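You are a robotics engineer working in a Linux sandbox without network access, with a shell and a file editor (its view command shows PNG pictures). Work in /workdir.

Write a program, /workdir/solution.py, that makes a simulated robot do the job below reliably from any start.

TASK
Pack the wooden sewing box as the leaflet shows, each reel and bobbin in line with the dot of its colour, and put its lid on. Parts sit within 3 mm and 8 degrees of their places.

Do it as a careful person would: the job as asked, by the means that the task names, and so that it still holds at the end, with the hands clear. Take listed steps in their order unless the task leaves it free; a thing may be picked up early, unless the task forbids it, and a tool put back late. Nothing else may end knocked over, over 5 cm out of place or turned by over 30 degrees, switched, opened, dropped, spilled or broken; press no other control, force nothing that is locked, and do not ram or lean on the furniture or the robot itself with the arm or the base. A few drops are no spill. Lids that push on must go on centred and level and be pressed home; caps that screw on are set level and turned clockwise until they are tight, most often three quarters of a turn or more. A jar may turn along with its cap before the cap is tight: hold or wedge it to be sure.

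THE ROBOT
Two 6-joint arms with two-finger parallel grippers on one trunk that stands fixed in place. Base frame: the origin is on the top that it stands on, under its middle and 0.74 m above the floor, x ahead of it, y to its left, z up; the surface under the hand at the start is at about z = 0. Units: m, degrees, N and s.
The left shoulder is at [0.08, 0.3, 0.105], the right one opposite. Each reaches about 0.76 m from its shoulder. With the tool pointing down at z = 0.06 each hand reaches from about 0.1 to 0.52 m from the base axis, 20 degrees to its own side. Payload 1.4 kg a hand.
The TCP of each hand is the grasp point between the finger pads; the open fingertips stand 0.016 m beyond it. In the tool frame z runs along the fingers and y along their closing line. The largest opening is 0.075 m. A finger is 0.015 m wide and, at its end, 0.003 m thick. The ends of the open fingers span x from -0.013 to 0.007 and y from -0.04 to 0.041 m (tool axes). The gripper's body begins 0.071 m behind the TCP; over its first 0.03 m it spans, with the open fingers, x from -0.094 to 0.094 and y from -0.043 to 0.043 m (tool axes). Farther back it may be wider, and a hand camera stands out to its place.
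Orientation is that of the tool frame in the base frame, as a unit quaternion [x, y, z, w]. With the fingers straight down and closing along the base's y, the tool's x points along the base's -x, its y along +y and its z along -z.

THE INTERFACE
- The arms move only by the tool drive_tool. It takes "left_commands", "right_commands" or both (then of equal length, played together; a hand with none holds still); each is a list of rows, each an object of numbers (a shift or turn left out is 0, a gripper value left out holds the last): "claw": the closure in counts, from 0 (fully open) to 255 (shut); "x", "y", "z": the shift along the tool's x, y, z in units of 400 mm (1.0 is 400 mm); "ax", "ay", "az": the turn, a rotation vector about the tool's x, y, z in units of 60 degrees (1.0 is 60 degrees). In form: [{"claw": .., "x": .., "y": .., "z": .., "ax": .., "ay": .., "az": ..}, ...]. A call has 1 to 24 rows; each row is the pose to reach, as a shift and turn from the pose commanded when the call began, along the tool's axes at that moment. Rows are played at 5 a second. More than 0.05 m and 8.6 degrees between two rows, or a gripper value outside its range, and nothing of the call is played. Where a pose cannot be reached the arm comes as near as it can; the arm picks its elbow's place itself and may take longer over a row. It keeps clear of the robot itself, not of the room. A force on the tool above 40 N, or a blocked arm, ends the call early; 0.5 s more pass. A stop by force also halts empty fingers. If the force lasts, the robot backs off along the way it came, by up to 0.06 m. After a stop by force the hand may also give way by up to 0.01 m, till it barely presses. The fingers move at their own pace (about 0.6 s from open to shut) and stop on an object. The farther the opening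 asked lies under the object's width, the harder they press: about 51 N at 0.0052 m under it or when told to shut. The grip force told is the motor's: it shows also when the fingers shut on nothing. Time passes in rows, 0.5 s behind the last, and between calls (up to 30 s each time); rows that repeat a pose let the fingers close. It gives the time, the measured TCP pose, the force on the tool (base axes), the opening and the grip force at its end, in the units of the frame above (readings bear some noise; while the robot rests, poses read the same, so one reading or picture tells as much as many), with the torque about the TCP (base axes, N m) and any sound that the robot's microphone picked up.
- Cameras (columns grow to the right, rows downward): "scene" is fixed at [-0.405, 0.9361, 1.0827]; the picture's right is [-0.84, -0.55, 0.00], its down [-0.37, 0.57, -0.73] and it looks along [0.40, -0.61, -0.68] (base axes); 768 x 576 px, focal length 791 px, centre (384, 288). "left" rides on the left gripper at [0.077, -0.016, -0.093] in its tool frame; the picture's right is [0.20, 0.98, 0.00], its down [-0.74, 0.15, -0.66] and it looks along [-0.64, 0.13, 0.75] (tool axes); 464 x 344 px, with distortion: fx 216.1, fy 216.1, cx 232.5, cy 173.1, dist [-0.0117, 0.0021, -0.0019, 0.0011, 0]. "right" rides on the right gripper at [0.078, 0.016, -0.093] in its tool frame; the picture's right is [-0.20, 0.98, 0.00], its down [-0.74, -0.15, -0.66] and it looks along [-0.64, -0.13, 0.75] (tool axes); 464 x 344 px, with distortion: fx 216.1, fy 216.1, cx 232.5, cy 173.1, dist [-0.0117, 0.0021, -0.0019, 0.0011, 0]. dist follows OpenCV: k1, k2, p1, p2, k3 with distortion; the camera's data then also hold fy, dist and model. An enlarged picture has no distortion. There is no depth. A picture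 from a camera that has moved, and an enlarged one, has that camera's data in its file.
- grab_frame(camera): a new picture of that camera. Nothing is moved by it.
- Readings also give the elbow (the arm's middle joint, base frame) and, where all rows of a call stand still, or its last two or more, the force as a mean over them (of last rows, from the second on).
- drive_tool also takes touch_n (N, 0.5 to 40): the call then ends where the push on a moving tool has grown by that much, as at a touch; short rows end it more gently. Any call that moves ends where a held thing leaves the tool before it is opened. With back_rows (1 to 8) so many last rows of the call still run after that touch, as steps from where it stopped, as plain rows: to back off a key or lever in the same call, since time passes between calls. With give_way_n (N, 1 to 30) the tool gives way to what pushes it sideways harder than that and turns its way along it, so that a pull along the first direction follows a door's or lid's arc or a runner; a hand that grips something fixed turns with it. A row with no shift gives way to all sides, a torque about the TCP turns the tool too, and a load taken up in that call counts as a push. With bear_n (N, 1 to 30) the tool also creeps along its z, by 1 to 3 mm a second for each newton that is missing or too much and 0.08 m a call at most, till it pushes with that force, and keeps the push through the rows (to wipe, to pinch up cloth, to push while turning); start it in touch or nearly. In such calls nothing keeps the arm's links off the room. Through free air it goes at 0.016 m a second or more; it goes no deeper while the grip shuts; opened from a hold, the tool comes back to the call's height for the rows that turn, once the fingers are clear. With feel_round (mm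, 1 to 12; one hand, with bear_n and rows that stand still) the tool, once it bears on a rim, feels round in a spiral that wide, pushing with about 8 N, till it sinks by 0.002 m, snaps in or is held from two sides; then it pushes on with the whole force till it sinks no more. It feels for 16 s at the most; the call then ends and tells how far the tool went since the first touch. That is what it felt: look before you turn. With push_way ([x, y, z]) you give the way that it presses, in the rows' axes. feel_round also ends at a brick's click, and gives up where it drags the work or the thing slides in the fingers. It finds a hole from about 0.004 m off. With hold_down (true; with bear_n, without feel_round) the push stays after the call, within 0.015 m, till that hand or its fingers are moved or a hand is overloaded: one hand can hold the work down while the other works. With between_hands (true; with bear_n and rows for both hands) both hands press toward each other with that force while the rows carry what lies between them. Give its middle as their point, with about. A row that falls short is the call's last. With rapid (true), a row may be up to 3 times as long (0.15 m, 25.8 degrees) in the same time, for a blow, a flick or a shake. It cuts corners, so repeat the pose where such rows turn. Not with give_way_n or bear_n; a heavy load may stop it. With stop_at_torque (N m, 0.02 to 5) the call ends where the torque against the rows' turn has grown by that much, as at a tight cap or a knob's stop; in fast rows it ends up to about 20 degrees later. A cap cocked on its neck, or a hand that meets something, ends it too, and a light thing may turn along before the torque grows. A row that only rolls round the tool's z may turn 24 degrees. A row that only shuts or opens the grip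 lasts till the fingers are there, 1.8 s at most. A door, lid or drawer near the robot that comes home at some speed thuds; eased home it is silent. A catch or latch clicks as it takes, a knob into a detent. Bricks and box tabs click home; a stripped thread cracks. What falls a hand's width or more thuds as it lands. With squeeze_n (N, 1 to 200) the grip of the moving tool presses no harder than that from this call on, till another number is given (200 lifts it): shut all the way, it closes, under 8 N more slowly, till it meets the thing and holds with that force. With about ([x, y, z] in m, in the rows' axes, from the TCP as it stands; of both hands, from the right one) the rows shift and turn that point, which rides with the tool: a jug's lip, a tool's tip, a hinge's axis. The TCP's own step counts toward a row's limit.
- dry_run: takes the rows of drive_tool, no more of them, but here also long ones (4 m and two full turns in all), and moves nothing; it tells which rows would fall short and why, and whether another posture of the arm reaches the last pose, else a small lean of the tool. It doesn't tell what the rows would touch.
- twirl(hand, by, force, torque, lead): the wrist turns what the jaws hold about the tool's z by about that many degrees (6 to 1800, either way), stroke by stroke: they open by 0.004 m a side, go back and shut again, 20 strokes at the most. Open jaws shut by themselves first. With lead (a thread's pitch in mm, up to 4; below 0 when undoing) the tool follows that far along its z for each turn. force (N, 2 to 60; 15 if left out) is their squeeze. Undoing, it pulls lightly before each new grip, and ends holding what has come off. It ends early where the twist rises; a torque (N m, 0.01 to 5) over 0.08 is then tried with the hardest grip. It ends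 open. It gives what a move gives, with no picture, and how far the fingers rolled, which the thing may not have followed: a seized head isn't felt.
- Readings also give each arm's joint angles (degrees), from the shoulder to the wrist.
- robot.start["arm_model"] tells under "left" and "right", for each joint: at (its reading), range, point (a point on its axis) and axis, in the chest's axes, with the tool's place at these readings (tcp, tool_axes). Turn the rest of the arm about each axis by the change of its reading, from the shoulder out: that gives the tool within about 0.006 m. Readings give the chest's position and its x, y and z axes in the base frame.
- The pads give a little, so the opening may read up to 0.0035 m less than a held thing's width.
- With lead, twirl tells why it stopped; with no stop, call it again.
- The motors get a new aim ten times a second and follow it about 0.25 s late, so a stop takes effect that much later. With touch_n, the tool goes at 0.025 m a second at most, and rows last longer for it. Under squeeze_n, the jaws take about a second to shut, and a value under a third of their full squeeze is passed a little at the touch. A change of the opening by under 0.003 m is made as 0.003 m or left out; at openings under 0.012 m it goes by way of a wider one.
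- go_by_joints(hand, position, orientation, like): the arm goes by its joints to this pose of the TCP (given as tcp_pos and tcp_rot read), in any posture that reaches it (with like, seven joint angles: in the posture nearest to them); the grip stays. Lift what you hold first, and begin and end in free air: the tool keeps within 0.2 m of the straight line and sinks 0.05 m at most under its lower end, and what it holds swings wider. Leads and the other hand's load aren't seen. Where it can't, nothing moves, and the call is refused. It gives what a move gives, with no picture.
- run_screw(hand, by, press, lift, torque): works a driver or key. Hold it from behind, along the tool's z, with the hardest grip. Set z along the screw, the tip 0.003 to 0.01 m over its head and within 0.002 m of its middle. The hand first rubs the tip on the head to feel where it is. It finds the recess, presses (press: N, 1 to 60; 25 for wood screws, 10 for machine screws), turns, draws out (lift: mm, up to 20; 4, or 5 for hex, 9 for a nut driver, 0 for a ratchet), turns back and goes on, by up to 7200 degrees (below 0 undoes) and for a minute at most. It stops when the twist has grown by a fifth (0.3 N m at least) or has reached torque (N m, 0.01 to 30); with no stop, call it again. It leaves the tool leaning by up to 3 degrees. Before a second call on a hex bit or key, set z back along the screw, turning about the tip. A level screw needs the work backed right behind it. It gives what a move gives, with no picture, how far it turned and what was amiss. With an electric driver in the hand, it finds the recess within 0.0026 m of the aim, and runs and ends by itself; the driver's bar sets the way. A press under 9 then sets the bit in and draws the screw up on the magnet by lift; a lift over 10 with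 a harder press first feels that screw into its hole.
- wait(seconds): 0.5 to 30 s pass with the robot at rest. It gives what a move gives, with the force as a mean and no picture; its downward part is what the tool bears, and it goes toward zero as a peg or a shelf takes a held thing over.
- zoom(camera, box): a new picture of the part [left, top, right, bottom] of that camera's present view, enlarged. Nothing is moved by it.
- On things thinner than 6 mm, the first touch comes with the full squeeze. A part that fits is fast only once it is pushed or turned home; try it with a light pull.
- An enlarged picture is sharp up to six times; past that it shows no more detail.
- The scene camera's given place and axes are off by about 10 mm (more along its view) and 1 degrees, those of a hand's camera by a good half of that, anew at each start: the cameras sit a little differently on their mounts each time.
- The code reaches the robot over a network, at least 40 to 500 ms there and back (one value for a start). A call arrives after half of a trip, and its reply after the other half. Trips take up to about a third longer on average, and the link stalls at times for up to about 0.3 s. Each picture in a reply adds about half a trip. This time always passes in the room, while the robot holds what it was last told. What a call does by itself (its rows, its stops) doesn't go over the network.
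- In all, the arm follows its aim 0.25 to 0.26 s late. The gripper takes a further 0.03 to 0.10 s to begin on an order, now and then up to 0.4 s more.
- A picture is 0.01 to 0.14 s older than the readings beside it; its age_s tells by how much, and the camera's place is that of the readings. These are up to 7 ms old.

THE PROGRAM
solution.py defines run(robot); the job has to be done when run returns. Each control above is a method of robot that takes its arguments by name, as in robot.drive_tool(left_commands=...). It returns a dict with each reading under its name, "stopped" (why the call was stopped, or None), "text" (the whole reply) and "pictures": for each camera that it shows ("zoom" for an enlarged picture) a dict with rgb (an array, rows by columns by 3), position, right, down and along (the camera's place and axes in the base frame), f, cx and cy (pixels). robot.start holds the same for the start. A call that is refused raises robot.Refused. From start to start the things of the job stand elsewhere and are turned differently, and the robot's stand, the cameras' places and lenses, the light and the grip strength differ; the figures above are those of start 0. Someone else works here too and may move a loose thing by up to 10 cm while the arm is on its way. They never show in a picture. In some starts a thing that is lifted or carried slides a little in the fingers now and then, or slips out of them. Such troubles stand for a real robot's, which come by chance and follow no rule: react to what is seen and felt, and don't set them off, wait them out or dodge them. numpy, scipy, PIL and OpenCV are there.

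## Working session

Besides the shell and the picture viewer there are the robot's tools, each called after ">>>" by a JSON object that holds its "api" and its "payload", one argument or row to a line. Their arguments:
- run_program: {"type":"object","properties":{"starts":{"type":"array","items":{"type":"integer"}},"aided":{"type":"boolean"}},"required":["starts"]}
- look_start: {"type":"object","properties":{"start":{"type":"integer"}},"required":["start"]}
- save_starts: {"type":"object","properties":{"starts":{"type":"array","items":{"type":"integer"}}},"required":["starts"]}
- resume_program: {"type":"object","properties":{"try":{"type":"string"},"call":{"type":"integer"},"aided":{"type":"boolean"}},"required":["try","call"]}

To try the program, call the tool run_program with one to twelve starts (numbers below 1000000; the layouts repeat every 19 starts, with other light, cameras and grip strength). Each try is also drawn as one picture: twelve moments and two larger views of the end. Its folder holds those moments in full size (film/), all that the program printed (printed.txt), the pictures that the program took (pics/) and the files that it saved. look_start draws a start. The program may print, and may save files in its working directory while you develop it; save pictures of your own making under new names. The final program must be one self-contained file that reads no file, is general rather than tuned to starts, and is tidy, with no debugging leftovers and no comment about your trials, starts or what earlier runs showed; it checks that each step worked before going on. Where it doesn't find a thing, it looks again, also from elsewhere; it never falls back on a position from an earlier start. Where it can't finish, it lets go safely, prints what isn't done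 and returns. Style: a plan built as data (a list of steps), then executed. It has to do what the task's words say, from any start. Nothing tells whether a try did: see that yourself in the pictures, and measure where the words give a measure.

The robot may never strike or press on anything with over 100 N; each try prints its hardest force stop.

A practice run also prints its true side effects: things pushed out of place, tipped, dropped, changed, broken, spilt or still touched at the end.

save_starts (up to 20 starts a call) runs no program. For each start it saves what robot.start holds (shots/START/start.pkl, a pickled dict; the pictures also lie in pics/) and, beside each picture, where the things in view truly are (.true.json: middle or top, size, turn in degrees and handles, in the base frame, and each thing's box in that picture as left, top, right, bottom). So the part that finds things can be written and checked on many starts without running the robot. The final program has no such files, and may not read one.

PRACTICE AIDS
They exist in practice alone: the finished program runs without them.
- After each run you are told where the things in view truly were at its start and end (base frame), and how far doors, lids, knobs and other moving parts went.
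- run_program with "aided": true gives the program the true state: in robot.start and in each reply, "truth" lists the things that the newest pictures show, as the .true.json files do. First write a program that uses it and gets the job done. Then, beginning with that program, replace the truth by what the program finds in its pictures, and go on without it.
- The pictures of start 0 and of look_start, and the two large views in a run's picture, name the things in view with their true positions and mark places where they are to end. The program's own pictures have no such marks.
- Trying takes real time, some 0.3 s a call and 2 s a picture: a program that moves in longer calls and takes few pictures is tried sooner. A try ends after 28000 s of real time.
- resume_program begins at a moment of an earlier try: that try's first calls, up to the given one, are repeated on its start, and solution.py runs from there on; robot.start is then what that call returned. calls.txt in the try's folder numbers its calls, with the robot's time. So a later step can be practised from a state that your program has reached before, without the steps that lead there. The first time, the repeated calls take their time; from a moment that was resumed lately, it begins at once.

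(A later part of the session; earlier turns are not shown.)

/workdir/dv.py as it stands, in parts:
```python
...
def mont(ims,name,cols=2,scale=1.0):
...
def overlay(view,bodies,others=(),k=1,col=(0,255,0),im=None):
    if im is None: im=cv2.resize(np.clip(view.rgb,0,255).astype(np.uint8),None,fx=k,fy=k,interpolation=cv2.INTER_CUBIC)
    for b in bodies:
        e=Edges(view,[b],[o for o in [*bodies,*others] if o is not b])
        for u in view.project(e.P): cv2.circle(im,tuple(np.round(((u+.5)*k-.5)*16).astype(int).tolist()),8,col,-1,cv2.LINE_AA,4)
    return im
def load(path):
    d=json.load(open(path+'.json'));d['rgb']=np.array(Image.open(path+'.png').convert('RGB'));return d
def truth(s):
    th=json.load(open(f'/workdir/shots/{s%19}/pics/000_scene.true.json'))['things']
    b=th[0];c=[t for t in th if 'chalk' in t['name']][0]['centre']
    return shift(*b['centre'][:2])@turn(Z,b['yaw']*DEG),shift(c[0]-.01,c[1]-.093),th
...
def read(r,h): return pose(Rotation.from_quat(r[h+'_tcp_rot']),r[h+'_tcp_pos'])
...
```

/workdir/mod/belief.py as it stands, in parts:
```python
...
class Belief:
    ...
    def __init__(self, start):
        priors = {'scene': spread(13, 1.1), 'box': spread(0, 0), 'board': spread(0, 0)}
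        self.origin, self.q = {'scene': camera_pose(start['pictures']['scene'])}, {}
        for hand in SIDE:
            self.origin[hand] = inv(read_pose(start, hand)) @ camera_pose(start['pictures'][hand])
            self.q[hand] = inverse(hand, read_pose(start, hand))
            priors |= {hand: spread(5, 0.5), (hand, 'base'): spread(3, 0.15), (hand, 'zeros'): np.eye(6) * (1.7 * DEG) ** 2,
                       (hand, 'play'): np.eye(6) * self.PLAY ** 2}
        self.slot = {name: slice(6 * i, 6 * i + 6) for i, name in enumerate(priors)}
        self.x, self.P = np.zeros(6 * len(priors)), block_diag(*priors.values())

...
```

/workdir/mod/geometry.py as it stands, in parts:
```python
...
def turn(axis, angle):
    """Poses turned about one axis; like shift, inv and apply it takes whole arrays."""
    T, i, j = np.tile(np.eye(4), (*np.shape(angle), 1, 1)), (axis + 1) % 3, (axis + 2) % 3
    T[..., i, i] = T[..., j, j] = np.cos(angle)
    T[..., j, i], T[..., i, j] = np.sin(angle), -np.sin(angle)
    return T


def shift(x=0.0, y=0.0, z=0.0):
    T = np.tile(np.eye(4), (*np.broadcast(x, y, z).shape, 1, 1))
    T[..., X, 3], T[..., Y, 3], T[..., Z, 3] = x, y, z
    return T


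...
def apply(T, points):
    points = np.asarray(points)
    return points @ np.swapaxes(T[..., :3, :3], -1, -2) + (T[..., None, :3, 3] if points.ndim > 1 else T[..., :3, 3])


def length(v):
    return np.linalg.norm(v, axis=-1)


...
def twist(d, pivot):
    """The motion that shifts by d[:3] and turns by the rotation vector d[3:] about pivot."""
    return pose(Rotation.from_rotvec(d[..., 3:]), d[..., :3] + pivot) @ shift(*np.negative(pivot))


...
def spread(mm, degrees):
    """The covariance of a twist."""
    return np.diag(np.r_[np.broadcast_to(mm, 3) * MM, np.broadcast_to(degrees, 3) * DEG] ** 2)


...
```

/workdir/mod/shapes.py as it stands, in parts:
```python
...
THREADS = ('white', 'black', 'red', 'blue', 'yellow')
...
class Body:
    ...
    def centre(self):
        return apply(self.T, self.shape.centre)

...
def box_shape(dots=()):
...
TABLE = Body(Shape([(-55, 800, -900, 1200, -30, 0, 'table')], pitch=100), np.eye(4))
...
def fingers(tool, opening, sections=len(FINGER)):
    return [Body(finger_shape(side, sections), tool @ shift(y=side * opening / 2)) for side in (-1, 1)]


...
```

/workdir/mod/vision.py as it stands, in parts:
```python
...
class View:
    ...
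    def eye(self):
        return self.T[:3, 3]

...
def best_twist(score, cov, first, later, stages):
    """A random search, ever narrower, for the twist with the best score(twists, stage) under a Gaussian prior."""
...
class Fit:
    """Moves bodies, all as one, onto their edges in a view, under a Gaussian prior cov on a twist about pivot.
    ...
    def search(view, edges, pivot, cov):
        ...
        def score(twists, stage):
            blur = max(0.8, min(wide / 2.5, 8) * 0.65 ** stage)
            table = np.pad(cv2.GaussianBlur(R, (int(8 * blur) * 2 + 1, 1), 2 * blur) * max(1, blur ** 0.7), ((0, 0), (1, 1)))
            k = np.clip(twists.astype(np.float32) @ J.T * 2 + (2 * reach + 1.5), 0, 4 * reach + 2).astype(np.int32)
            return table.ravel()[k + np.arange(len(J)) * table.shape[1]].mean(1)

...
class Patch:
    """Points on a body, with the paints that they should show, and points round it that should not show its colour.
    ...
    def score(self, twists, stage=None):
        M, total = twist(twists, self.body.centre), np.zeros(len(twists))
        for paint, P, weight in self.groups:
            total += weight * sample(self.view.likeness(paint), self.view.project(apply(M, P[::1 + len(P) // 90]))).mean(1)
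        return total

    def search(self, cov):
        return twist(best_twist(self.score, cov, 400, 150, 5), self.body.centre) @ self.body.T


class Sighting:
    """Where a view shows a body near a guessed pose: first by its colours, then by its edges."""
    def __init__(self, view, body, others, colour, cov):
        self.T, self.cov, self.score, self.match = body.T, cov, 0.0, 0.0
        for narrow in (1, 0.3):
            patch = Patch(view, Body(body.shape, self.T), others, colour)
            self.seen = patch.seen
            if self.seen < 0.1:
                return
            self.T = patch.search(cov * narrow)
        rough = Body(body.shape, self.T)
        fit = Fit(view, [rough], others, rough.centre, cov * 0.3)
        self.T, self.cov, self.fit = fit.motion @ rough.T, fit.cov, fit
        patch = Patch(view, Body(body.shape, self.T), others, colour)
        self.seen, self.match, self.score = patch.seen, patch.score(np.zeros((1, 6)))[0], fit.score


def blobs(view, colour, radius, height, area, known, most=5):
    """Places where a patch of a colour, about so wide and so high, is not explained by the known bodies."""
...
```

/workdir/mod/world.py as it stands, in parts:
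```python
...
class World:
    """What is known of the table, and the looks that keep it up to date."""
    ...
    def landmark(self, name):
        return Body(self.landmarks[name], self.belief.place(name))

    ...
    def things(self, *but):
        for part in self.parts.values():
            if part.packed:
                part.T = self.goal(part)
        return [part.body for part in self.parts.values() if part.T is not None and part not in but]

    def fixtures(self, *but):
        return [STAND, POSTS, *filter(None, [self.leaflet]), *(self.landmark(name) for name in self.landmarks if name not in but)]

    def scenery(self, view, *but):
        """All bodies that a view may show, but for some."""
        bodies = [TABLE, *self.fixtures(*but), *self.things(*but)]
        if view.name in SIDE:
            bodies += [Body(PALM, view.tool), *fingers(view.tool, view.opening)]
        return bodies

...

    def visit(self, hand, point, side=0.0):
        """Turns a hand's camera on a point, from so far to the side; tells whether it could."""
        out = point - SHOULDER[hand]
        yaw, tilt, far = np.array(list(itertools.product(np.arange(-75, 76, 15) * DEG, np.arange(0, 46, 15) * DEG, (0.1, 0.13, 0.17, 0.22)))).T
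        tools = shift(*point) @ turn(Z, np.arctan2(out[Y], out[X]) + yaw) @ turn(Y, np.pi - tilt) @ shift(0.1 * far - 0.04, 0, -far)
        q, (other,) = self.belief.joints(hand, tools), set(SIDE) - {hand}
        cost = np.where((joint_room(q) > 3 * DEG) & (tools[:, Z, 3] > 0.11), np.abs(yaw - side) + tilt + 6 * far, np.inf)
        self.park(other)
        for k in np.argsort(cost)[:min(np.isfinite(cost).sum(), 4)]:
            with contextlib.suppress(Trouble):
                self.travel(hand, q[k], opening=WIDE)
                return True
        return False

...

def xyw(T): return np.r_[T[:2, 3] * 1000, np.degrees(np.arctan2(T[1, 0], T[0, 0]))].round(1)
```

>>> {"api": "run_program", "payload": {
  "starts": [0,1,7,13]
}}

```text
start 0: the program ran to its end; ended at 48 s after 32 calls; force stops 0; side effects: none; picture: runs/008_start0/film.png
truly, at the start (base frame, m): wooden sewing box middle [0.365, 0.13, 0.034], turned -90.0 degrees; cotton reel middle [0.512, -0.3, 0.022], turned -55.0 degrees; plastic bobbin middle [0.106, -0.069, 0.006], turned 118.0 degrees; cotton reel middle [0.375, -0.258, 0.028], turned -90.0 degrees; plastic bobbin middle [0.381, -0.162, 0.012], turned 155.0 degrees; cotton reel middle [0.415, -0.055, 0.028], turned 77.0 degrees; plastic bobbin middle [0.266, -0.224, 0.012], turned -117.0 degrees; cotton reel middle [0.414, -0.109, 0.028], turned 5.0 degrees; cotton reel middle [0.435, -0.258, 0.028], turned -90.0 degrees; plastic bobbin middle [0.315, -0.258, 0.012], turned -90.0 degrees; pink tape measure middle [0.275, -0.077, 0.015], turned 57.0 degrees; green pincushion middle [0.315, -0.196, 0.026], turned -90.0 degrees; purple needle tube middle [0.393, -0.208, 0.032], turned 159.0 degrees; blue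 marking chalk middle [0.375, -0.072, 0.026], turned -90.0 degrees; wooden divider middle [0.487, -0.165, 0.031], turned 0.0 degrees; sewing box lid middle [0.333, 0.403, 0.024], turned 179.0 degrees
truly, at the end (base frame, m): wooden sewing box middle [0.365, 0.13, 0.034], turned -90.0 degrees; cotton reel middle [0.512, -0.3, 0.022], turned -55.0 degrees; plastic bobbin middle [0.106, -0.069, 0.006], turned 118.0 degrees; cotton reel middle [0.375, -0.258, 0.028], turned -90.0 degrees; plastic bobbin middle [0.381, -0.162, 0.012], turned 155.0 degrees; cotton reel middle [0.415, -0.055, 0.028], turned 77.0 degrees; plastic bobbin middle [0.266, -0.224, 0.012], turned -117.0 degrees; cotton reel middle [0.414, -0.109, 0.028], turned 5.0 degrees; cotton reel middle [0.435, -0.258, 0.028], turned -90.0 degrees; plastic bobbin middle [0.315, -0.258, 0.012], turned -90.0 degrees; pink tape measure middle [0.275, -0.077, 0.015], turned 57.0 degrees; green pincushion middle [0.315, -0.196, 0.026], turned -90.0 degrees; brass thimble middle [0.335, -0.035, 0.011], turned -16.0 degrees; purple needle tube middle [0.393, -0.208, 0.032], turned 159.0 degrees; blue marking chalk middle [0.375, -0.072, 0.026], turned -90.0 degrees; wooden divider middle [0.487, -0.165, 0.031], turned 0.0 degrees
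fingers [0.95, 0.95] [array([ -7.26,  -3.9 ,  -3.94,   4.34, -10.78,  -8.6 ]), array([ 0.49, -0.68, 13.96, -2.67,  4.15, -9.51])]
stand 0.91 268
box [366.4 130.5 -89.9] 0.75
board [ 365.4 -163.     0.1] 0.5
left {'box': 0.73, 'board': 0.45} left {'box': 0.81, 'board': 0.65} left {'box': 0.72, 'board': 0.67} right {'box': 0.82, 'board': 0.58} right {'box': 0.61, 'board': 0.55} right {'board': 0.3} [365.5 131.2 -89.9] [ 365.9 -164.     0.1] 76

start 1: the program ran to its end; ended at 56 s after 31 calls; force stops 0; side effects: none; picture: runs/008_start1/film.png
truly, at the start (base frame, m): wooden sewing box middle [0.314, 0.195, 0.034], turned -166.0 degrees; cotton reel middle [0.435, -0.096, 0.028], turned -90.0 degrees; plastic bobbin middle [0.246, -0.169, 0.012], turned 125.0 degrees; cotton reel middle [0.388, -0.109, 0.028], turned 11.0 degrees; plastic bobbin middle [0.424, 0.009, 0.012], turned 125.0 degrees; cotton reel middle [0.487, -0.224, 0.015], turned -180.0 degrees; plastic bobbin middle [0.189, -0.157, 0.006], turned 98.0 degrees; cotton reel middle [0.435, -0.034, 0.028], turned -90.0 degrees; plastic bobbin middle [0.151, 0.01, 0.006], turned -131.0 degrees; cotton reel middle [0.435, -0.158, 0.028], turned -90.0 degrees; plastic bobbin middle [0.315, -0.158, 0.012], turned -90.0 degrees; pink tape measure middle [0.283, 0.005, 0.015], turned -4.0 degrees; green pincushion middle [0.329, -0.111, 0.026], turned 77.0 degrees; brass thimble middle [0.396, -0.066, 0.017], turned 108.0 degrees; purple needle tube middle [0.379, -0.218, 0.008], turned -1.0 degrees; blue marking chalk middle [0.375, 0.028, 0.026], turned -90.0 degrees
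truly, at the end (base frame, m): wooden sewing box middle [0.314, 0.195, 0.034], turned -166.0 degrees; cotton reel middle [0.435, -0.096, 0.028], turned -90.0 degrees; plastic bobbin middle [0.246, -0.169, 0.012], turned 125.0 degrees; cotton reel middle [0.388, -0.109, 0.028], turned 11.0 degrees; plastic bobbin middle [0.424, 0.009, 0.012], turned 125.0 degrees; cotton reel middle [0.487, -0.224, 0.015], turned -180.0 degrees; plastic bobbin middle [0.189, -0.157, 0.006], turned 98.0 degrees; cotton reel middle [0.435, -0.034, 0.028], turned -90.0 degrees; plastic bobbin middle [0.151, 0.01, 0.006], turned -131.0 degrees; cotton reel middle [0.435, -0.158, 0.028], turned -90.0 degrees; plastic bobbin middle [0.315, -0.158, 0.012], turned -90.0 degrees; pink tape measure middle [0.283, 0.005, 0.015], turned -4.0 degrees; green pincushion middle [0.329, -0.111, 0.026], turned 77.0 degrees; brass thimble middle [0.396, -0.066, 0.017], turned 108.0 degrees; purple needle tube middle [0.379, -0.218, 0.008], turned -1.0 degrees; blue marking chalk middle [0.375, 0.028, 0.026], turned -90.0 degrees
fingers [0.74, 0.91] [array([ -0.35,   5.34,  -1.11,   8.28, -13.01,   3.29]), array([ 3.16,  3.96, -0.59, 14.48,  3.93, 10.48])]
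stand 0.89 160
box [ 313.3  195.7 -165.9] 0.78
board [365.7 -64.2   0.1] 0.68
left {'box': 0.72, 'board': 0.74} left {'box': 0.84, 'board': 0.59} left {'box': 0.64, 'board': 0.5} right {'box': 0.65, 'board': 0.63} right {'box': 0.7, 'board': 0.64} right {'board': 0.39} [ 313.4  195.9 -165.9] [365.6 -63.9   0.1] 81

start 7: the program ran to its end; ended at 47 s after 32 calls; force stops 0; side effects: none; picture: runs/008_start7/film.png
truly, at the start (base frame, m): wooden sewing box middle [0.294, 0.098, 0.034], turned 157.0 degrees; cotton reel middle [0.435, -0.246, 0.028], turned -90.0 degrees; plastic bobbin middle [0.293, -0.198, 0.012], turned -120.0 degrees; cotton reel middle [0.379, -0.329, 0.028], turned -54.0 degrees; plastic bobbin middle [0.506, -0.348, 0.006], turned -4.0 degrees; cotton reel middle [0.435, -0.122, 0.028], turned -90.0 degrees; plastic bobbin middle [0.26, -0.148, 0.012], turned 58.0 degrees; cotton reel middle [0.381, -0.223, 0.028], turned 119.0 degrees; cotton reel middle [0.435, -0.308, 0.028], turned -90.0 degrees; plastic bobbin middle [0.38, -0.268, 0.012], turned 3.0 degrees; pink tape measure middle [0.169, -0.111, 0.009], turned 161.0 degrees; green pincushion middle [0.313, -0.278, 0.026], turned -52.0 degrees; brass thimble middle [0.329, -0.098, 0.017], turned -93.0 degrees; purple needle tube middle [0.389, -0.168, 0.032], turned 147.0 degrees; blue marking chalk middle [0.375, -0.122, 0.026], turned -90.0 degrees; wooden divider middle [0.487, -0.215, 0.031], turned 0.0 degrees
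truly, at the end (base frame, m): wooden sewing box middle [0.294, 0.098, 0.034], turned 157.0 degrees; cotton reel middle [0.435, -0.246, 0.028], turned -90.0 degrees; plastic bobbin middle [0.293, -0.198, 0.012], turned -120.0 degrees; cotton reel middle [0.379, -0.329, 0.028], turned -54.0 degrees; plastic bobbin middle [0.506, -0.348, 0.006], turned -4.0 degrees; cotton reel middle [0.435, -0.122, 0.028], turned -90.0 degrees; plastic bobbin middle [0.26, -0.148, 0.012], turned 58.0 degrees; cotton reel middle [0.381, -0.223, 0.028], turned 119.0 degrees; cotton reel middle [0.435, -0.308, 0.028], turned -90.0 degrees; plastic bobbin middle [0.38, -0.268, 0.012], turned 3.0 degrees; pink tape measure middle [0.169, -0.111, 0.009], turned 161.0 degrees; green pincushion middle [0.313, -0.278, 0.026], turned -52.0 degrees; brass thimble middle [0.329, -0.098, 0.017], turned -93.0 degrees; purple needle tube middle [0.389, -0.168, 0.032], turned 147.0 degrees; blue marking chalk middle [0.375, -0.122, 0.026], turned -90.0 degrees; wooden divider middle [0.487, -0.215, 0.031], turned 0.0 degrees
fingers [0.91, 0.86] [array([  9.78,  -3.16,   3.49,  -6.49, -20.06, -10.76]), array([ 0.64,  0.57,  3.5 ,  9.5 , 10.16,  4.15])]
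stand 0.87 357
box [296.6  94.6 156.9] 0.87
board [ 364.5 -215.8   -0.2] 0.62
left {'box': 0.75, 'board': 0.62} left {'box': 0.82, 'board': 0.66} left {'box': 0.84, 'board': 0.56} right {'box': 0.73, 'board': 0.6} right {'box': 0.7, 'board': 0.57} right {'board': 0.24} [294.5  97.9 156.9] [ 365.2 -216.1   -0.1] 72

start 13: the program ran to its end; ended at 52 s after 34 calls; force stops 0; side effects: none; picture: runs/008_start13/film.png
truly, at the start (base frame, m): wooden sewing box middle [0.31, 0.132, 0.034], turned -90.0 degrees; cotton reel middle [0.385, -0.196, 0.028], turned -90.0 degrees; plastic bobbin middle [0.044, -0.164, 0.006], turned -122.0 degrees; cotton reel middle [0.325, -0.258, 0.028], turned -90.0 degrees; plastic bobbin middle [0.303, -0.145, 0.012], turned -149.0 degrees; cotton reel middle [0.372, -0.046, 0.028], turned -157.0 degrees; plastic bobbin middle [0.118, -0.094, 0.006], turned -106.0 degrees; cotton reel middle [0.352, -0.138, 0.028], turned -100.0 degrees; plastic bobbin middle [0.14, -0.047, 0.006], turned -159.0 degrees; cotton reel middle [0.373, -0.325, 0.015], turned 1.0 degrees; pink tape measure middle [0.24, -0.075, 0.015], turned -90.0 degrees; green pincushion middle [0.265, -0.196, 0.026], turned -90.0 degrees; brass thimble middle [0.438, -0.298, 0.011], turned 132.0 degrees; purple needle tube middle [0.278, -0.249, 0.032], turned 9.0 degrees; blue marking chalk middle [0.325, -0.072, 0.026], turned -90.0 degrees; wooden divider middle [0.437, -0.165, 0.031], turned 0.0 degrees
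truly, at the end (base frame, m): wooden sewing box middle [0.31, 0.132, 0.034], turned -90.0 degrees; cotton reel middle [0.385, -0.196, 0.028], turned -90.0 degrees; plastic bobbin middle [0.044, -0.164, 0.006], turned -122.0 degrees; cotton reel middle [0.325, -0.258, 0.028], turned -90.0 degrees; plastic bobbin middle [0.303, -0.145, 0.012], turned -149.0 degrees; cotton reel middle [0.372, -0.046, 0.028], turned -157.0 degrees; plastic bobbin middle [0.118, -0.094, 0.006], turned -106.0 degrees; cotton reel middle [0.352, -0.138, 0.028], turned -100.0 degrees; plastic bobbin middle [0.14, -0.047, 0.006], turned -159.0 degrees; cotton reel middle [0.373, -0.325, 0.015], turned 1.0 degrees; plastic bobbin middle [0.287, -0.289, 0.01], turned 73.0 degrees; pink tape measure middle [0.24, -0.075, 0.015], turned -90.0 degrees; green pincushion middle [0.265, -0.196, 0.026], turned -90.0 degrees; brass thimble middle [0.438, -0.298, 0.011], turned 132.0 degrees; purple needle tube middle [0.278, -0.249, 0.032], turned 9.0 degrees; blue marking chalk middle [0.325, -0.072, 0.026], turned -90.0 degrees
fingers [0.89, 0.96] [array([ -2.72,  -8.13,   2.21,  10.5 , -13.48, -16.04]), array([ 0.35,  3.81, 12.43, -5.51,  5.09, -6.27])]
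stand 0.91 264
box [309.7 133.1 -89.9] 0.77
board [ 315.5 -165.2    0.1] 0.74
left {'box': 0.65, 'board': 0.55} left {'box': 0.78, 'board': 0.62} left {'box': 0.77, 'board': 0.54} right {'box': 0.89, 'board': 0.61} right {'box': 0.94, 'board': 0.51} right {'board': 0.37} [309.3 132.5 -90. ] [ 315.5 -165.3    0.1] 82
```

```bash
cd /workdir && sed -i "s/priors |= {hand: spread(5, 0.5)/priors |= {hand: spread((5, 5, 8), 0.6)/" mod/belief.py && cat >> dv.py <<'E'
def offline(s,run=None):
    from world import World
    class R: start=globals()['start'](s%19)
    p=sorted(glob.glob(f'/workdir/runs/{run or "*"}_start{s}/survey.pkl'))[-1]
    views,belief,gain=pickle.load(open(p,'rb'))
    w=World(R());w.belief=belief;w.gain=gain;w.landmarks=dict(box=box_shape(),board=BOARD)
    for a in w.arms.values(): a.belief=belief
    for v in views.values(): v.rgb=v.rgb.astype(np.float32)
    return w,views
E
cat > t.py <<'E'
from dv import *
from world import *
w,V=offline(0)
print(list(V))
mont([V[k].rgb*(1-.3*V[k].hidden[...,None]) for k in ('scene','box','lid','leaf','parts0','parts1')],'a',3,0.7)
mont([overlay(V[k],[w.landmark('box'),w.landmark('board')],w.scenery(V[k],'box','board')) for k in V if k[-1].isdigit() and k[0] in 'lr'],'b',3)
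E
python t.py
```

```text
['scene', 'box', 'board', 'lid', 'leaf', 'parts0', 'parts1', 'left0', 'left1', 'left2', 'right3', 'right4', 'right5']
```

View /workdir/v/a.png

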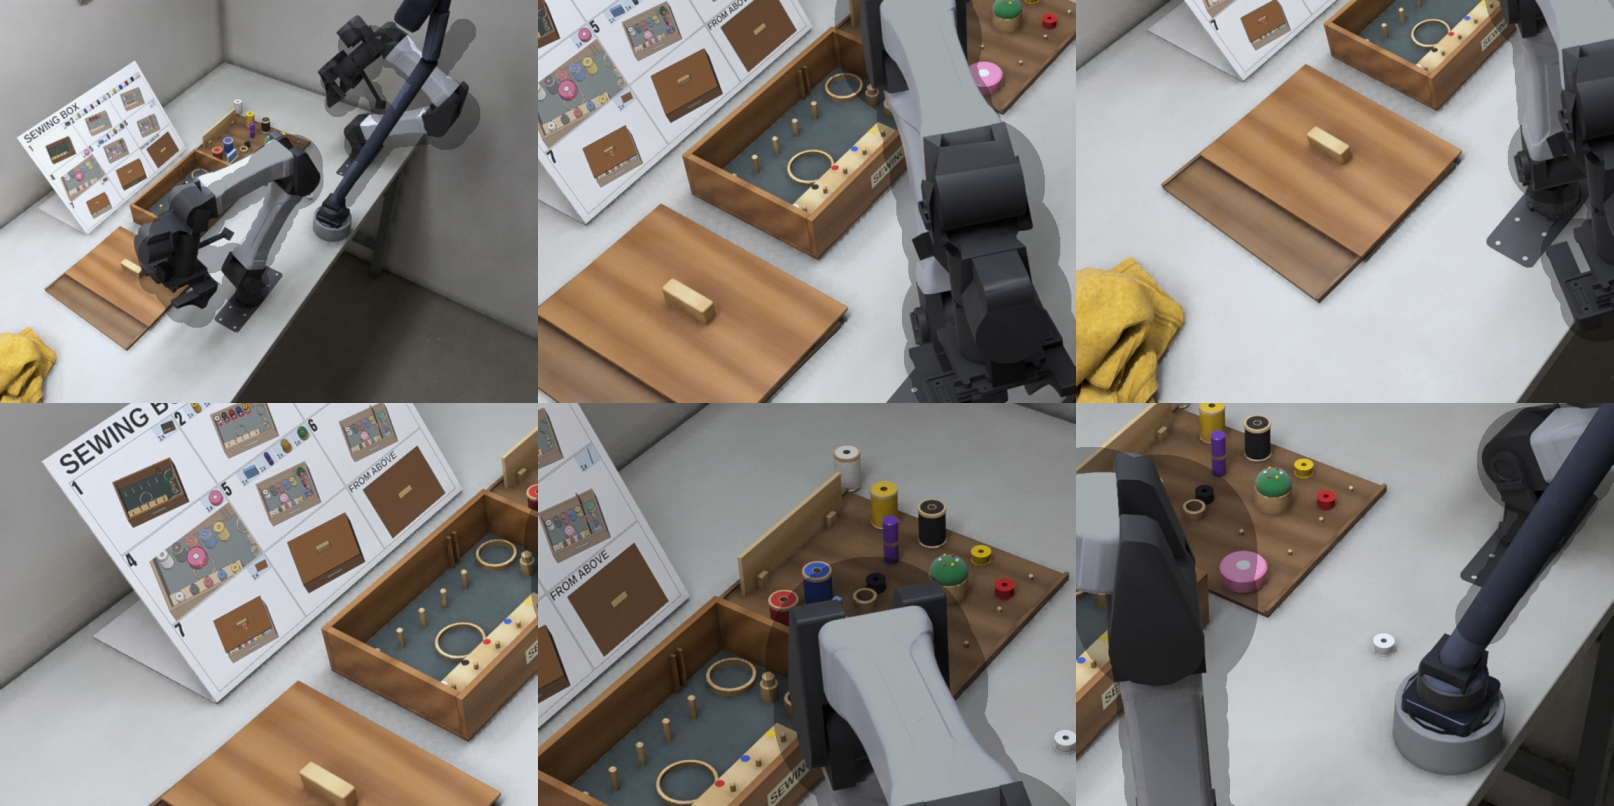

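View /workdir/v/b.png

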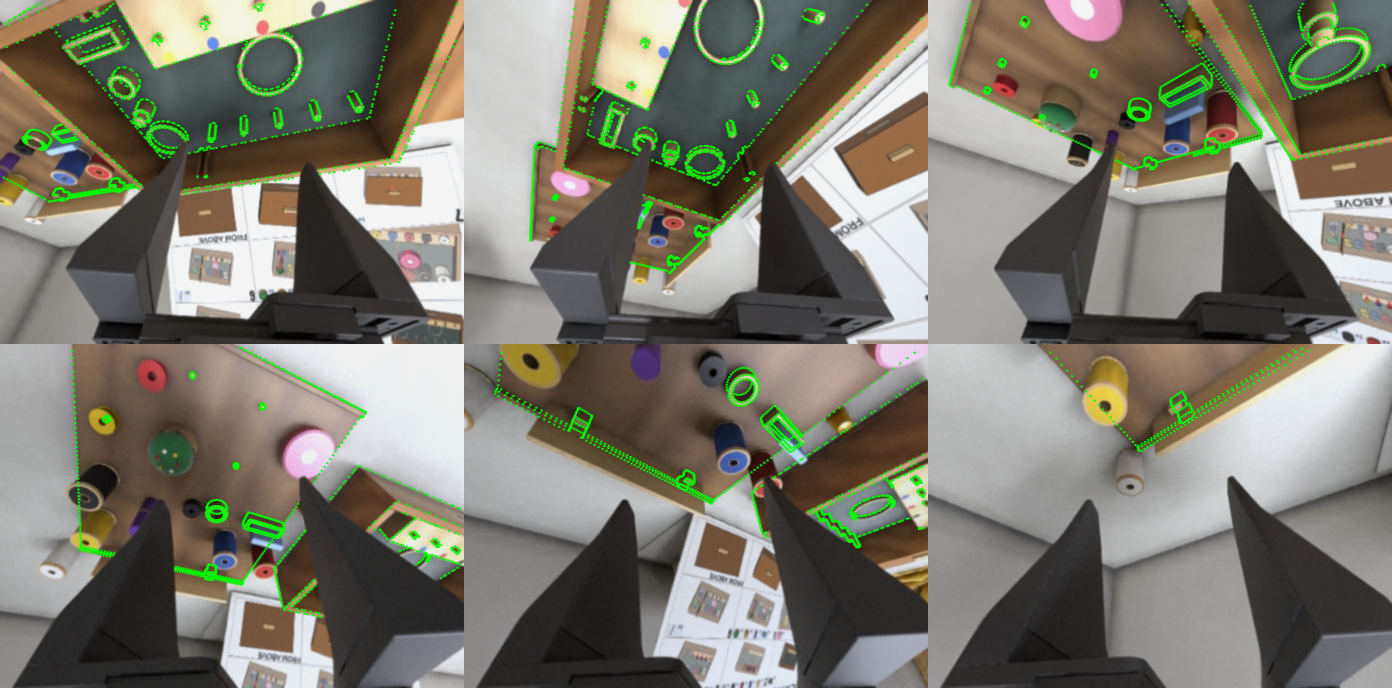

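```bash
cd /workdir && python - <<'E'
p='mod/world.py';s=open(p).read()
s=s.replace("def visit(self, hand, point, side=0.0):","def visit(self, hand, point, side=0.0, distance=0.18):")
s=s.replace("shift(0.1 * far - 0.04, 0, -far)","shift(0.35 * far - 0.04, 0, -far)").replace("np.abs(yaw - side) + tilt + 6 * far, np.inf","np.abs(yaw - side) + tilt + 8 * np.abs(far - distance), np.inf")
s=s.replace('''

def xyw(T)''','''
    def ground(self, point):
        """The height of the table, board, floor or shelf under a point."""
        tops = [0.0]
        for body in map(self.landmark, self.landmarks):
            blocks, p = body.shape.blocks, apply(inv(body.T), point)[:2]
            wide = (np.ptp(blocks[:, :2], axis=2) > 0.04) & (blocks[:, :2, 0] < p) & (p < blocks[:, :2, 1])
            tops += list(blocks[wide.all(1), Z, 1])
        return max(tops)

    def resting(self, part, view, seed, pitch, yaw):
        """A part, so turned, that rests where a view sees the point seed."""
        shape, ray = part.kind.shape, seed - view.eye
        R = turn(Z, yaw) @ turn(Y, pitch) @ shift(*-shape.centre)
        for _ in range(2):
            seed = view.eye + ray * (self.ground(seed) - apply(R, part.kind.outline)[:, Z].min() - view.eye[Z]) / ray[Z]
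        return Body(shape, shift(*seed) @ R)

    def sight(self, part, view, seed):
        """The best sighting of a part at a seed: standing, or else lying or leaning in any direction."""
        kind, others = part.kind, self.scenery(view, part)
        half = np.arange(4) * 45 if len(kind.flips) > 1 else np.arange(8) * 45
        standing = [(0, 0)] if kind.round else [(0, yaw) for yaw in range(0, 180, 22)]
        fallen = [(90, yaw) for yaw in half] + [(40, yaw) for yaw in range(0, 360, 60)]
        best = None
        for poses, cov in ((standing, spread((5, 5, 2), (7, 7, 0 if kind.round else 12))), (fallen, spread((6, 6, 2), (11, 11, 18)))):
            patches = [Patch(view, self.resting(part, view, seed, *np.array(angles) * DEG), others, kind.colour) for angles in poses]
            tries = sorted((patch.search(cov, 3) for patch in patches if patch.seen > 0.15), key=lambda t: -t[1])
            for T, match in tries[:2]:
                if match > 0.25:
                    sighting = Sighting(view, Body(kind.shape, T), others, kind.colour, cov * 0.4)
                    best = sighting if best is None or sighting.quality > best.quality + 0.03 else best
            if best and best.quality > 0.75:
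                break
        return best

    def sightings(self, part, view, area):
        shape, known = part.kind.shape, [*self.things(part), *filter(None, [self.leaflet])]
        if view.name in SIDE:
            known += fingers(view.tool, view.opening)
        for seed in blobs(view, part.kind.colour, min(shape.hi[X], 0.02), shape.centre[Z] + 5 * MM, area, known, 3):
            sighting = self.sight(part, view, seed)
            if sighting:
                yield sighting


def xyw(T)''')
open(p,'w').write(s)
p='mod/vision.py';s=open(p).read()
s=s.replace('''    def search(self, cov):
        return twist(best_twist(self.score, cov, 400, 150, 5), self.body.centre) @ self.body.T
''','''    def search(self, cov, stages=4):
        d = best_twist(self.score, cov, 60 * stages, 25 * stages, stages)
        return twist(d, self.body.centre) @ self.body.T, self.score(d[None])[0]
''')
s=s.replace('''        self.T, self.cov, self.score, self.match = body.T, cov, 0.0, 0.0
        for narrow in (1, 0.3):
            patch = Patch(view, Body(body.shape, self.T), others, colour)
            self.seen = patch.seen
            if self.seen < 0.1:
                return
            self.T = patch.search(cov * narrow)
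        rough = Body(body.shape, self.T)
        fit = Fit(view, [rough], others, rough.centre, cov * 0.3)
        self.T, self.cov, self.fit = fit.motion @ rough.T, fit.cov, fit
        patch = Patch(view, Body(body.shape, self.T), others, colour)
        self.seen, self.match, self.score = patch.seen, patch.score(np.zeros((1, 6)))[0], fit.score
''','''        rough = Body(body.shape, Patch(view, body, others, colour).search(cov)[0])
        fit = Fit(view, [rough], others, rough.centre, cov * 0.5)
        self.T, self.cov, self.score = fit.motion @ rough.T, fit.cov, fit.score
        patch = Patch(view, Body(body.shape, self.T), others, colour)
        self.seen, self.match = patch.seen, patch.score(np.zeros((1, 6)))[0]
        self.quality = (self.match + self.score) / 2 * min(1, 0.4 + 1.2 * self.seen)
''')
s=s.replace("P[::1 + len(P) // 90]","P[::1 + len(P) // 60]")
open(p,'w').write(s)
E
cat >> dv.py <<'E'
def true_parts(s):
    out={};n=dict(reel=0,bobbin=0)
    th=truth(s)[2]
    order=[t for t in th if 'reel' in t['name'] or 'bobbin' in t['name']]
    k=-1
    for t in order:
        if 'reel' in t['name']: k+=1
        out[THREADS[min(k,4)]+(' reel' if 'reel' in t['name'] else ' bobbin')]=t
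    for t in th:
        for a,b in (('tape','tape measure'),('cushion','pincushion'),('tube','needle tube'),('chalk','chalk'),('thimble','thimble'),('divider','divider'),('lid','lid')):
            if a in t['name']: out[b]=t
    return out
E
cat > t.py <<'E'
from dv import *
from world import *
s=int(sys.argv[1]);w,V=offline(s);TP=true_parts(s);t0=time.time()
names=[k for k in V if k.startswith('parts')]+sys.argv[2:]
for p in list(w.parts.values())[1:]:
    res=[]
    for k in names:
        res+=[(g,k) for g in w.sightings(p,V[k],((0.01,.57),(-.38,.13)))]
    res.sort(key=lambda r:-r[0].quality)
    txt=''
    for g,k in res[:3]:
        c=apply(g.T,p.kind.shape.centre);t=TP.get(p.name)
        txt+=f" | {k[-1]} q{g.quality:.2f} m{g.match:.2f} e{g.score:.2f} s{g.seen:.1f} d{length(c-t['centre'])*1000 if t else -1:.0f} t{np.degrees(np.arccos(abs(g.T[2,2]))):.0f}"
    print(f"{p.name:13s} {TP.get(p.name,{}).get('tilt','?'):>2}",txt)
    if res and res[0][0].quality>0.5: p.T=res[0][0].T
print(time.time()-t0)
mont([overlay(V[k],w.things(),w.fixtures()+[TABLE]) for k in names[:2]],'a')
E
python t.py 1; python t.py 13
```

```text
tape measure   0  | 0 q0.83 m0.93 e0.74 s1.0 d2 t3 | 1 q0.83 m0.94 e0.72 s1.0 d1 t3
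pincushion     0  | 1 q0.55 m0.76 e0.35 s1.0 d1 t44 | 0 q0.55 m0.58 e0.52 s1.0 d12 t32
needle tube   90  | 0 q0.81 m0.95 e0.68 s1.0 d1 t89 | 0 q0.63 m0.79 e0.46 s1.0 d27 t21
divider        ?  | 0 q0.69 m0.88 e0.50 s0.7 d-1 t63 | 0 q0.51 m0.43 e0.59 s1.0 d-1 t69 | 1 q0.42 m0.63 e0.20 s0.6 d-1 t23
yellow reel    0  | 0 q0.95 m0.92 e0.98 s1.0 d6 t1 | 0 q0.45 m0.50 e0.39 s1.0 d127 t24 | 1 q0.40 m0.50 e0.29 s1.0 d123 t16
blue reel      0  | 0 q0.87 m0.78 e0.95 s1.0 d3 t1 | 1 q0.53 m0.43 e0.63 s0.5 d72 t72 | 1 q0.30 m0.27 e0.33 s1.0 d293 t17
red reel      90  | 0 q0.61 m0.73 e0.49 s1.0 d3 t90 | 1 q0.31 m0.23 e0.39 s1.0 d313 t20
black reel     0  | 0 q0.86 m0.77 e0.94 s1.0 d6 t1 | 0 q0.43 m0.64 e0.22 s0.9 d244 t82 | 1 q0.39 m0.56 e0.23 s0.5 d381 t4
white reel     0  | 0 q0.90 m0.83 e0.97 s0.9 d198 t82 | 0 q0.90 m0.86 e0.94 s1.0 d1 t1 | 1 q0.67 m0.78 e0.56 s1.0 d182 t82
chalk          0  | 0 q0.92 m0.90 e0.94 s0.9 d5 t4 | 1 q0.82 m0.80 e0.85 s1.0 d5 t16 | 1 q0.27 m0.35 e0.20 s1.0 d226 t45
thimble        0  | 0 q0.87 m0.91 e0.83 s1.0 d1 t3 | 0 q0.55 m0.61 e0.50 s1.0 d123 t30 | 1 q0.54 m0.60 e0.49 s1.0 d120 t33
yellow bobbin  0  | 1 q0.76 m0.58 e0.94 s1.0 d2 t10 | 0 q0.75 m0.56 e0.94 s1.0 d1 t6
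blue bobbin    0  | 1 q0.54 m0.64 e0.45 s1.0 d2 t9
red bobbin     0  | 1 q0.63 m0.56 e0.70 s1.0 d3 t10
black bobbin   0  | 0 q0.89 m0.80 e0.97 s1.0 d2 t2 | 0 q0.64 m0.93 e0.34 s1.0 d192 t82 | 0 q0.64 m0.94 e0.33 s1.0 d133 t84
white bobbin   0  | 1 q0.75 m0.57 e0.93 s1.0 d1 t7 | 0 q0.73 m0.94 e0.53 s1.0 d267 t82 | 0 q0.73 m0.53 e0.93 s1.0 d1 t9
16.70382022857666
tape measure   0  | 0 q0.77 m0.89 e0.65 s1.0 d4 t1 | 1 q0.76 m0.88 e0.64 s1.0 d1 t1
pincushion     0  | 0 q0.83 m0.90 e0.76 s0.8 d9 t10 | 1 q0.72 m0.83 e0.62 s0.8 d6 t17
needle tube    0 
divider        0  | 0 q0.62 m0.61 e0.64 s0.6 d332 t59 | 0 q0.46 m0.63 e0.28 s0.8 d86 t72 | 1 q0.44 m0.55 e0.34 s1.0 d201 t52
yellow reel   90 
blue reel      0  | 1 q0.83 m0.73 e0.92 s0.8 d2 t2 | 0 q0.81 m0.78 e0.84 s0.8 d2 t2 | 1 q0.38 m0.42 e0.34 s1.0 d72 t89
red reel       0  | 1 q0.78 m0.71 e0.84 s1.0 d4 t1 | 0 q0.77 m0.74 e0.79 s1.0 d4 t1 | 1 q0.31 m0.35 e0.27 s1.0 d270 t30
black reel     0  | 1 q0.77 m0.80 e0.74 s0.6 d271 t84 | 1 q0.50 m0.63 e0.38 s1.0 d112 t26 | 0 q0.47 m0.60 e0.34 s1.0 d115 t61
white reel     0  | 1 q0.61 m0.88 e0.33 s0.6 d262 t13 | 0 q0.53 m0.76 e0.30 s0.8 d247 t49 | 1 q0.38 m0.50 e0.26 s0.7 d272 t81
chalk          0  | 1 q0.73 m0.67 e0.79 s0.8 d9 t18 | 0 q0.71 m0.69 e0.74 s0.9 d7 t86
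thimble        0  | 0 q0.40 m0.49 e0.31 s1.0 d197 t87 | 1 q0.37 m0.42 e0.33 s1.0 d201 t81 | 0 q0.11 m0.37 e0.00 s0.1 d370 t63
yellow bobbin  ?  | 0 q0.14 m0.61 e0.00 s0.0 d-1 t88 | 1 q0.10 m0.34 e0.00 s0.2 d-1 t73
blue bobbin    0  | 1 q0.89 m0.84 e0.93 s1.0 d3 t4 | 0 q0.88 m0.86 e0.91 s1.0 d1 t5
red bobbin     0  | 1 q0.94 m0.87 e1.00 s1.0 d4 t2 | 0 q0.91 m0.86 e0.96 s1.0 d2 t4
black bobbin   0  | 1 q0.73 m0.75 e0.71 s1.0 d5 t14 | 0 q0.72 m0.70 e0.75 s1.0 d2 t19 | 1 q0.60 m0.66 e0.54 s1.0 d221 t74
white bobbin   0  | 1 q0.99 m0.98 e1.00 s0.5 d502 t52 | 0 q0.72 m0.99 e0.45 s0.8 d284 t50 | 1 q0.47 m1.00 e0.00 s0.4 d239 t86
15.150177478790283
```

View /workdir/v/a.png

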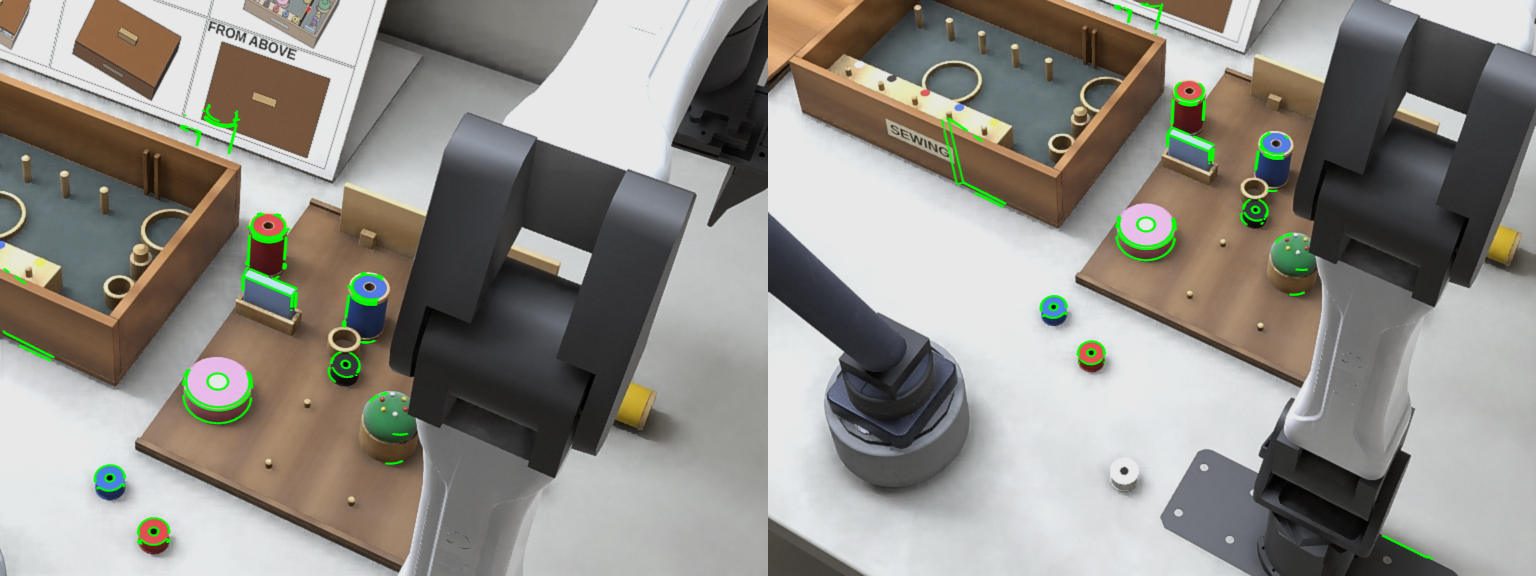

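```bash
cd /workdir && ls runs/007_start1/pics | head -80 | tr '\n' ' '; cat > t.py <<'E'
from dv import *
ims=[]
for s in (14,4):
    fs=sorted(glob.glob(f'runs/007_start{s}/pics/*.png'))
    print(len(fs))
    ims+=[cv2.putText(cv2.resize(np.array(Image.open(f).convert('RGB')),(192,144),interpolation=cv2.INTER_AREA),f.split('/')[-1][:3],(2,14),0,.5,(255,0,0)) for f in fs[3:]]
mont(ims[:64],'a',8)
E
python t.py
```

```text
000_left.json 000_left.png 000_right.json 000_right.png 000_scene.json 000_scene.png 006_zoom.json 006_zoom.png 007_zoom.json 007_zoom.png 008_zoom.json 008_zoom.png 009_zoom.json 009_zoom.png 010_zoom.json 010_zoom.png 011_zoom.json 011_zoom.png 012_zoom.json 012_zoom.png 013_zoom.json 013_zoom.png 014_zoom.json 014_zoom.png 015_zoom.json 015_zoom.png 017_zoom.json 017_zoom.png 018_zoom.json 018_zoom.png 019_zoom.json 019_zoom.png 020_zoom.json 020_zoom.png 021_zoom.json 021_zoom.png 022_zoom.json 022_zoom.png 023_zoom.json 023_zoom.png 024_zoom.json 024_zoom.png 025_zoom.json 025_zoom.png 028_zoom.json 028_zoom.png 030_zoom.json 030_zoom.png 033_zoom.json 033_zoom.png 035_zoom.json 035_zoom.png 038_zoom.json 038_zoom.png 040_zoom.json 040_zoom.png 043_zoom.json 043_zoom.png 045_zoom.json 045_zoom.png 047_zoom.json 047_zoom.png 050_zoom.json 050_zoom.png 052_zoom.json 052_zoom.png 055_zoom.json 055_zoom.png 057_zoom.json 057_zoom.png 060_zoom.json 060_zoom.png 062_zoom.json 062_zoom.png 065_zoom.json 065_zoom.png 067_zoom.json 067_zoom.png 35
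37
```

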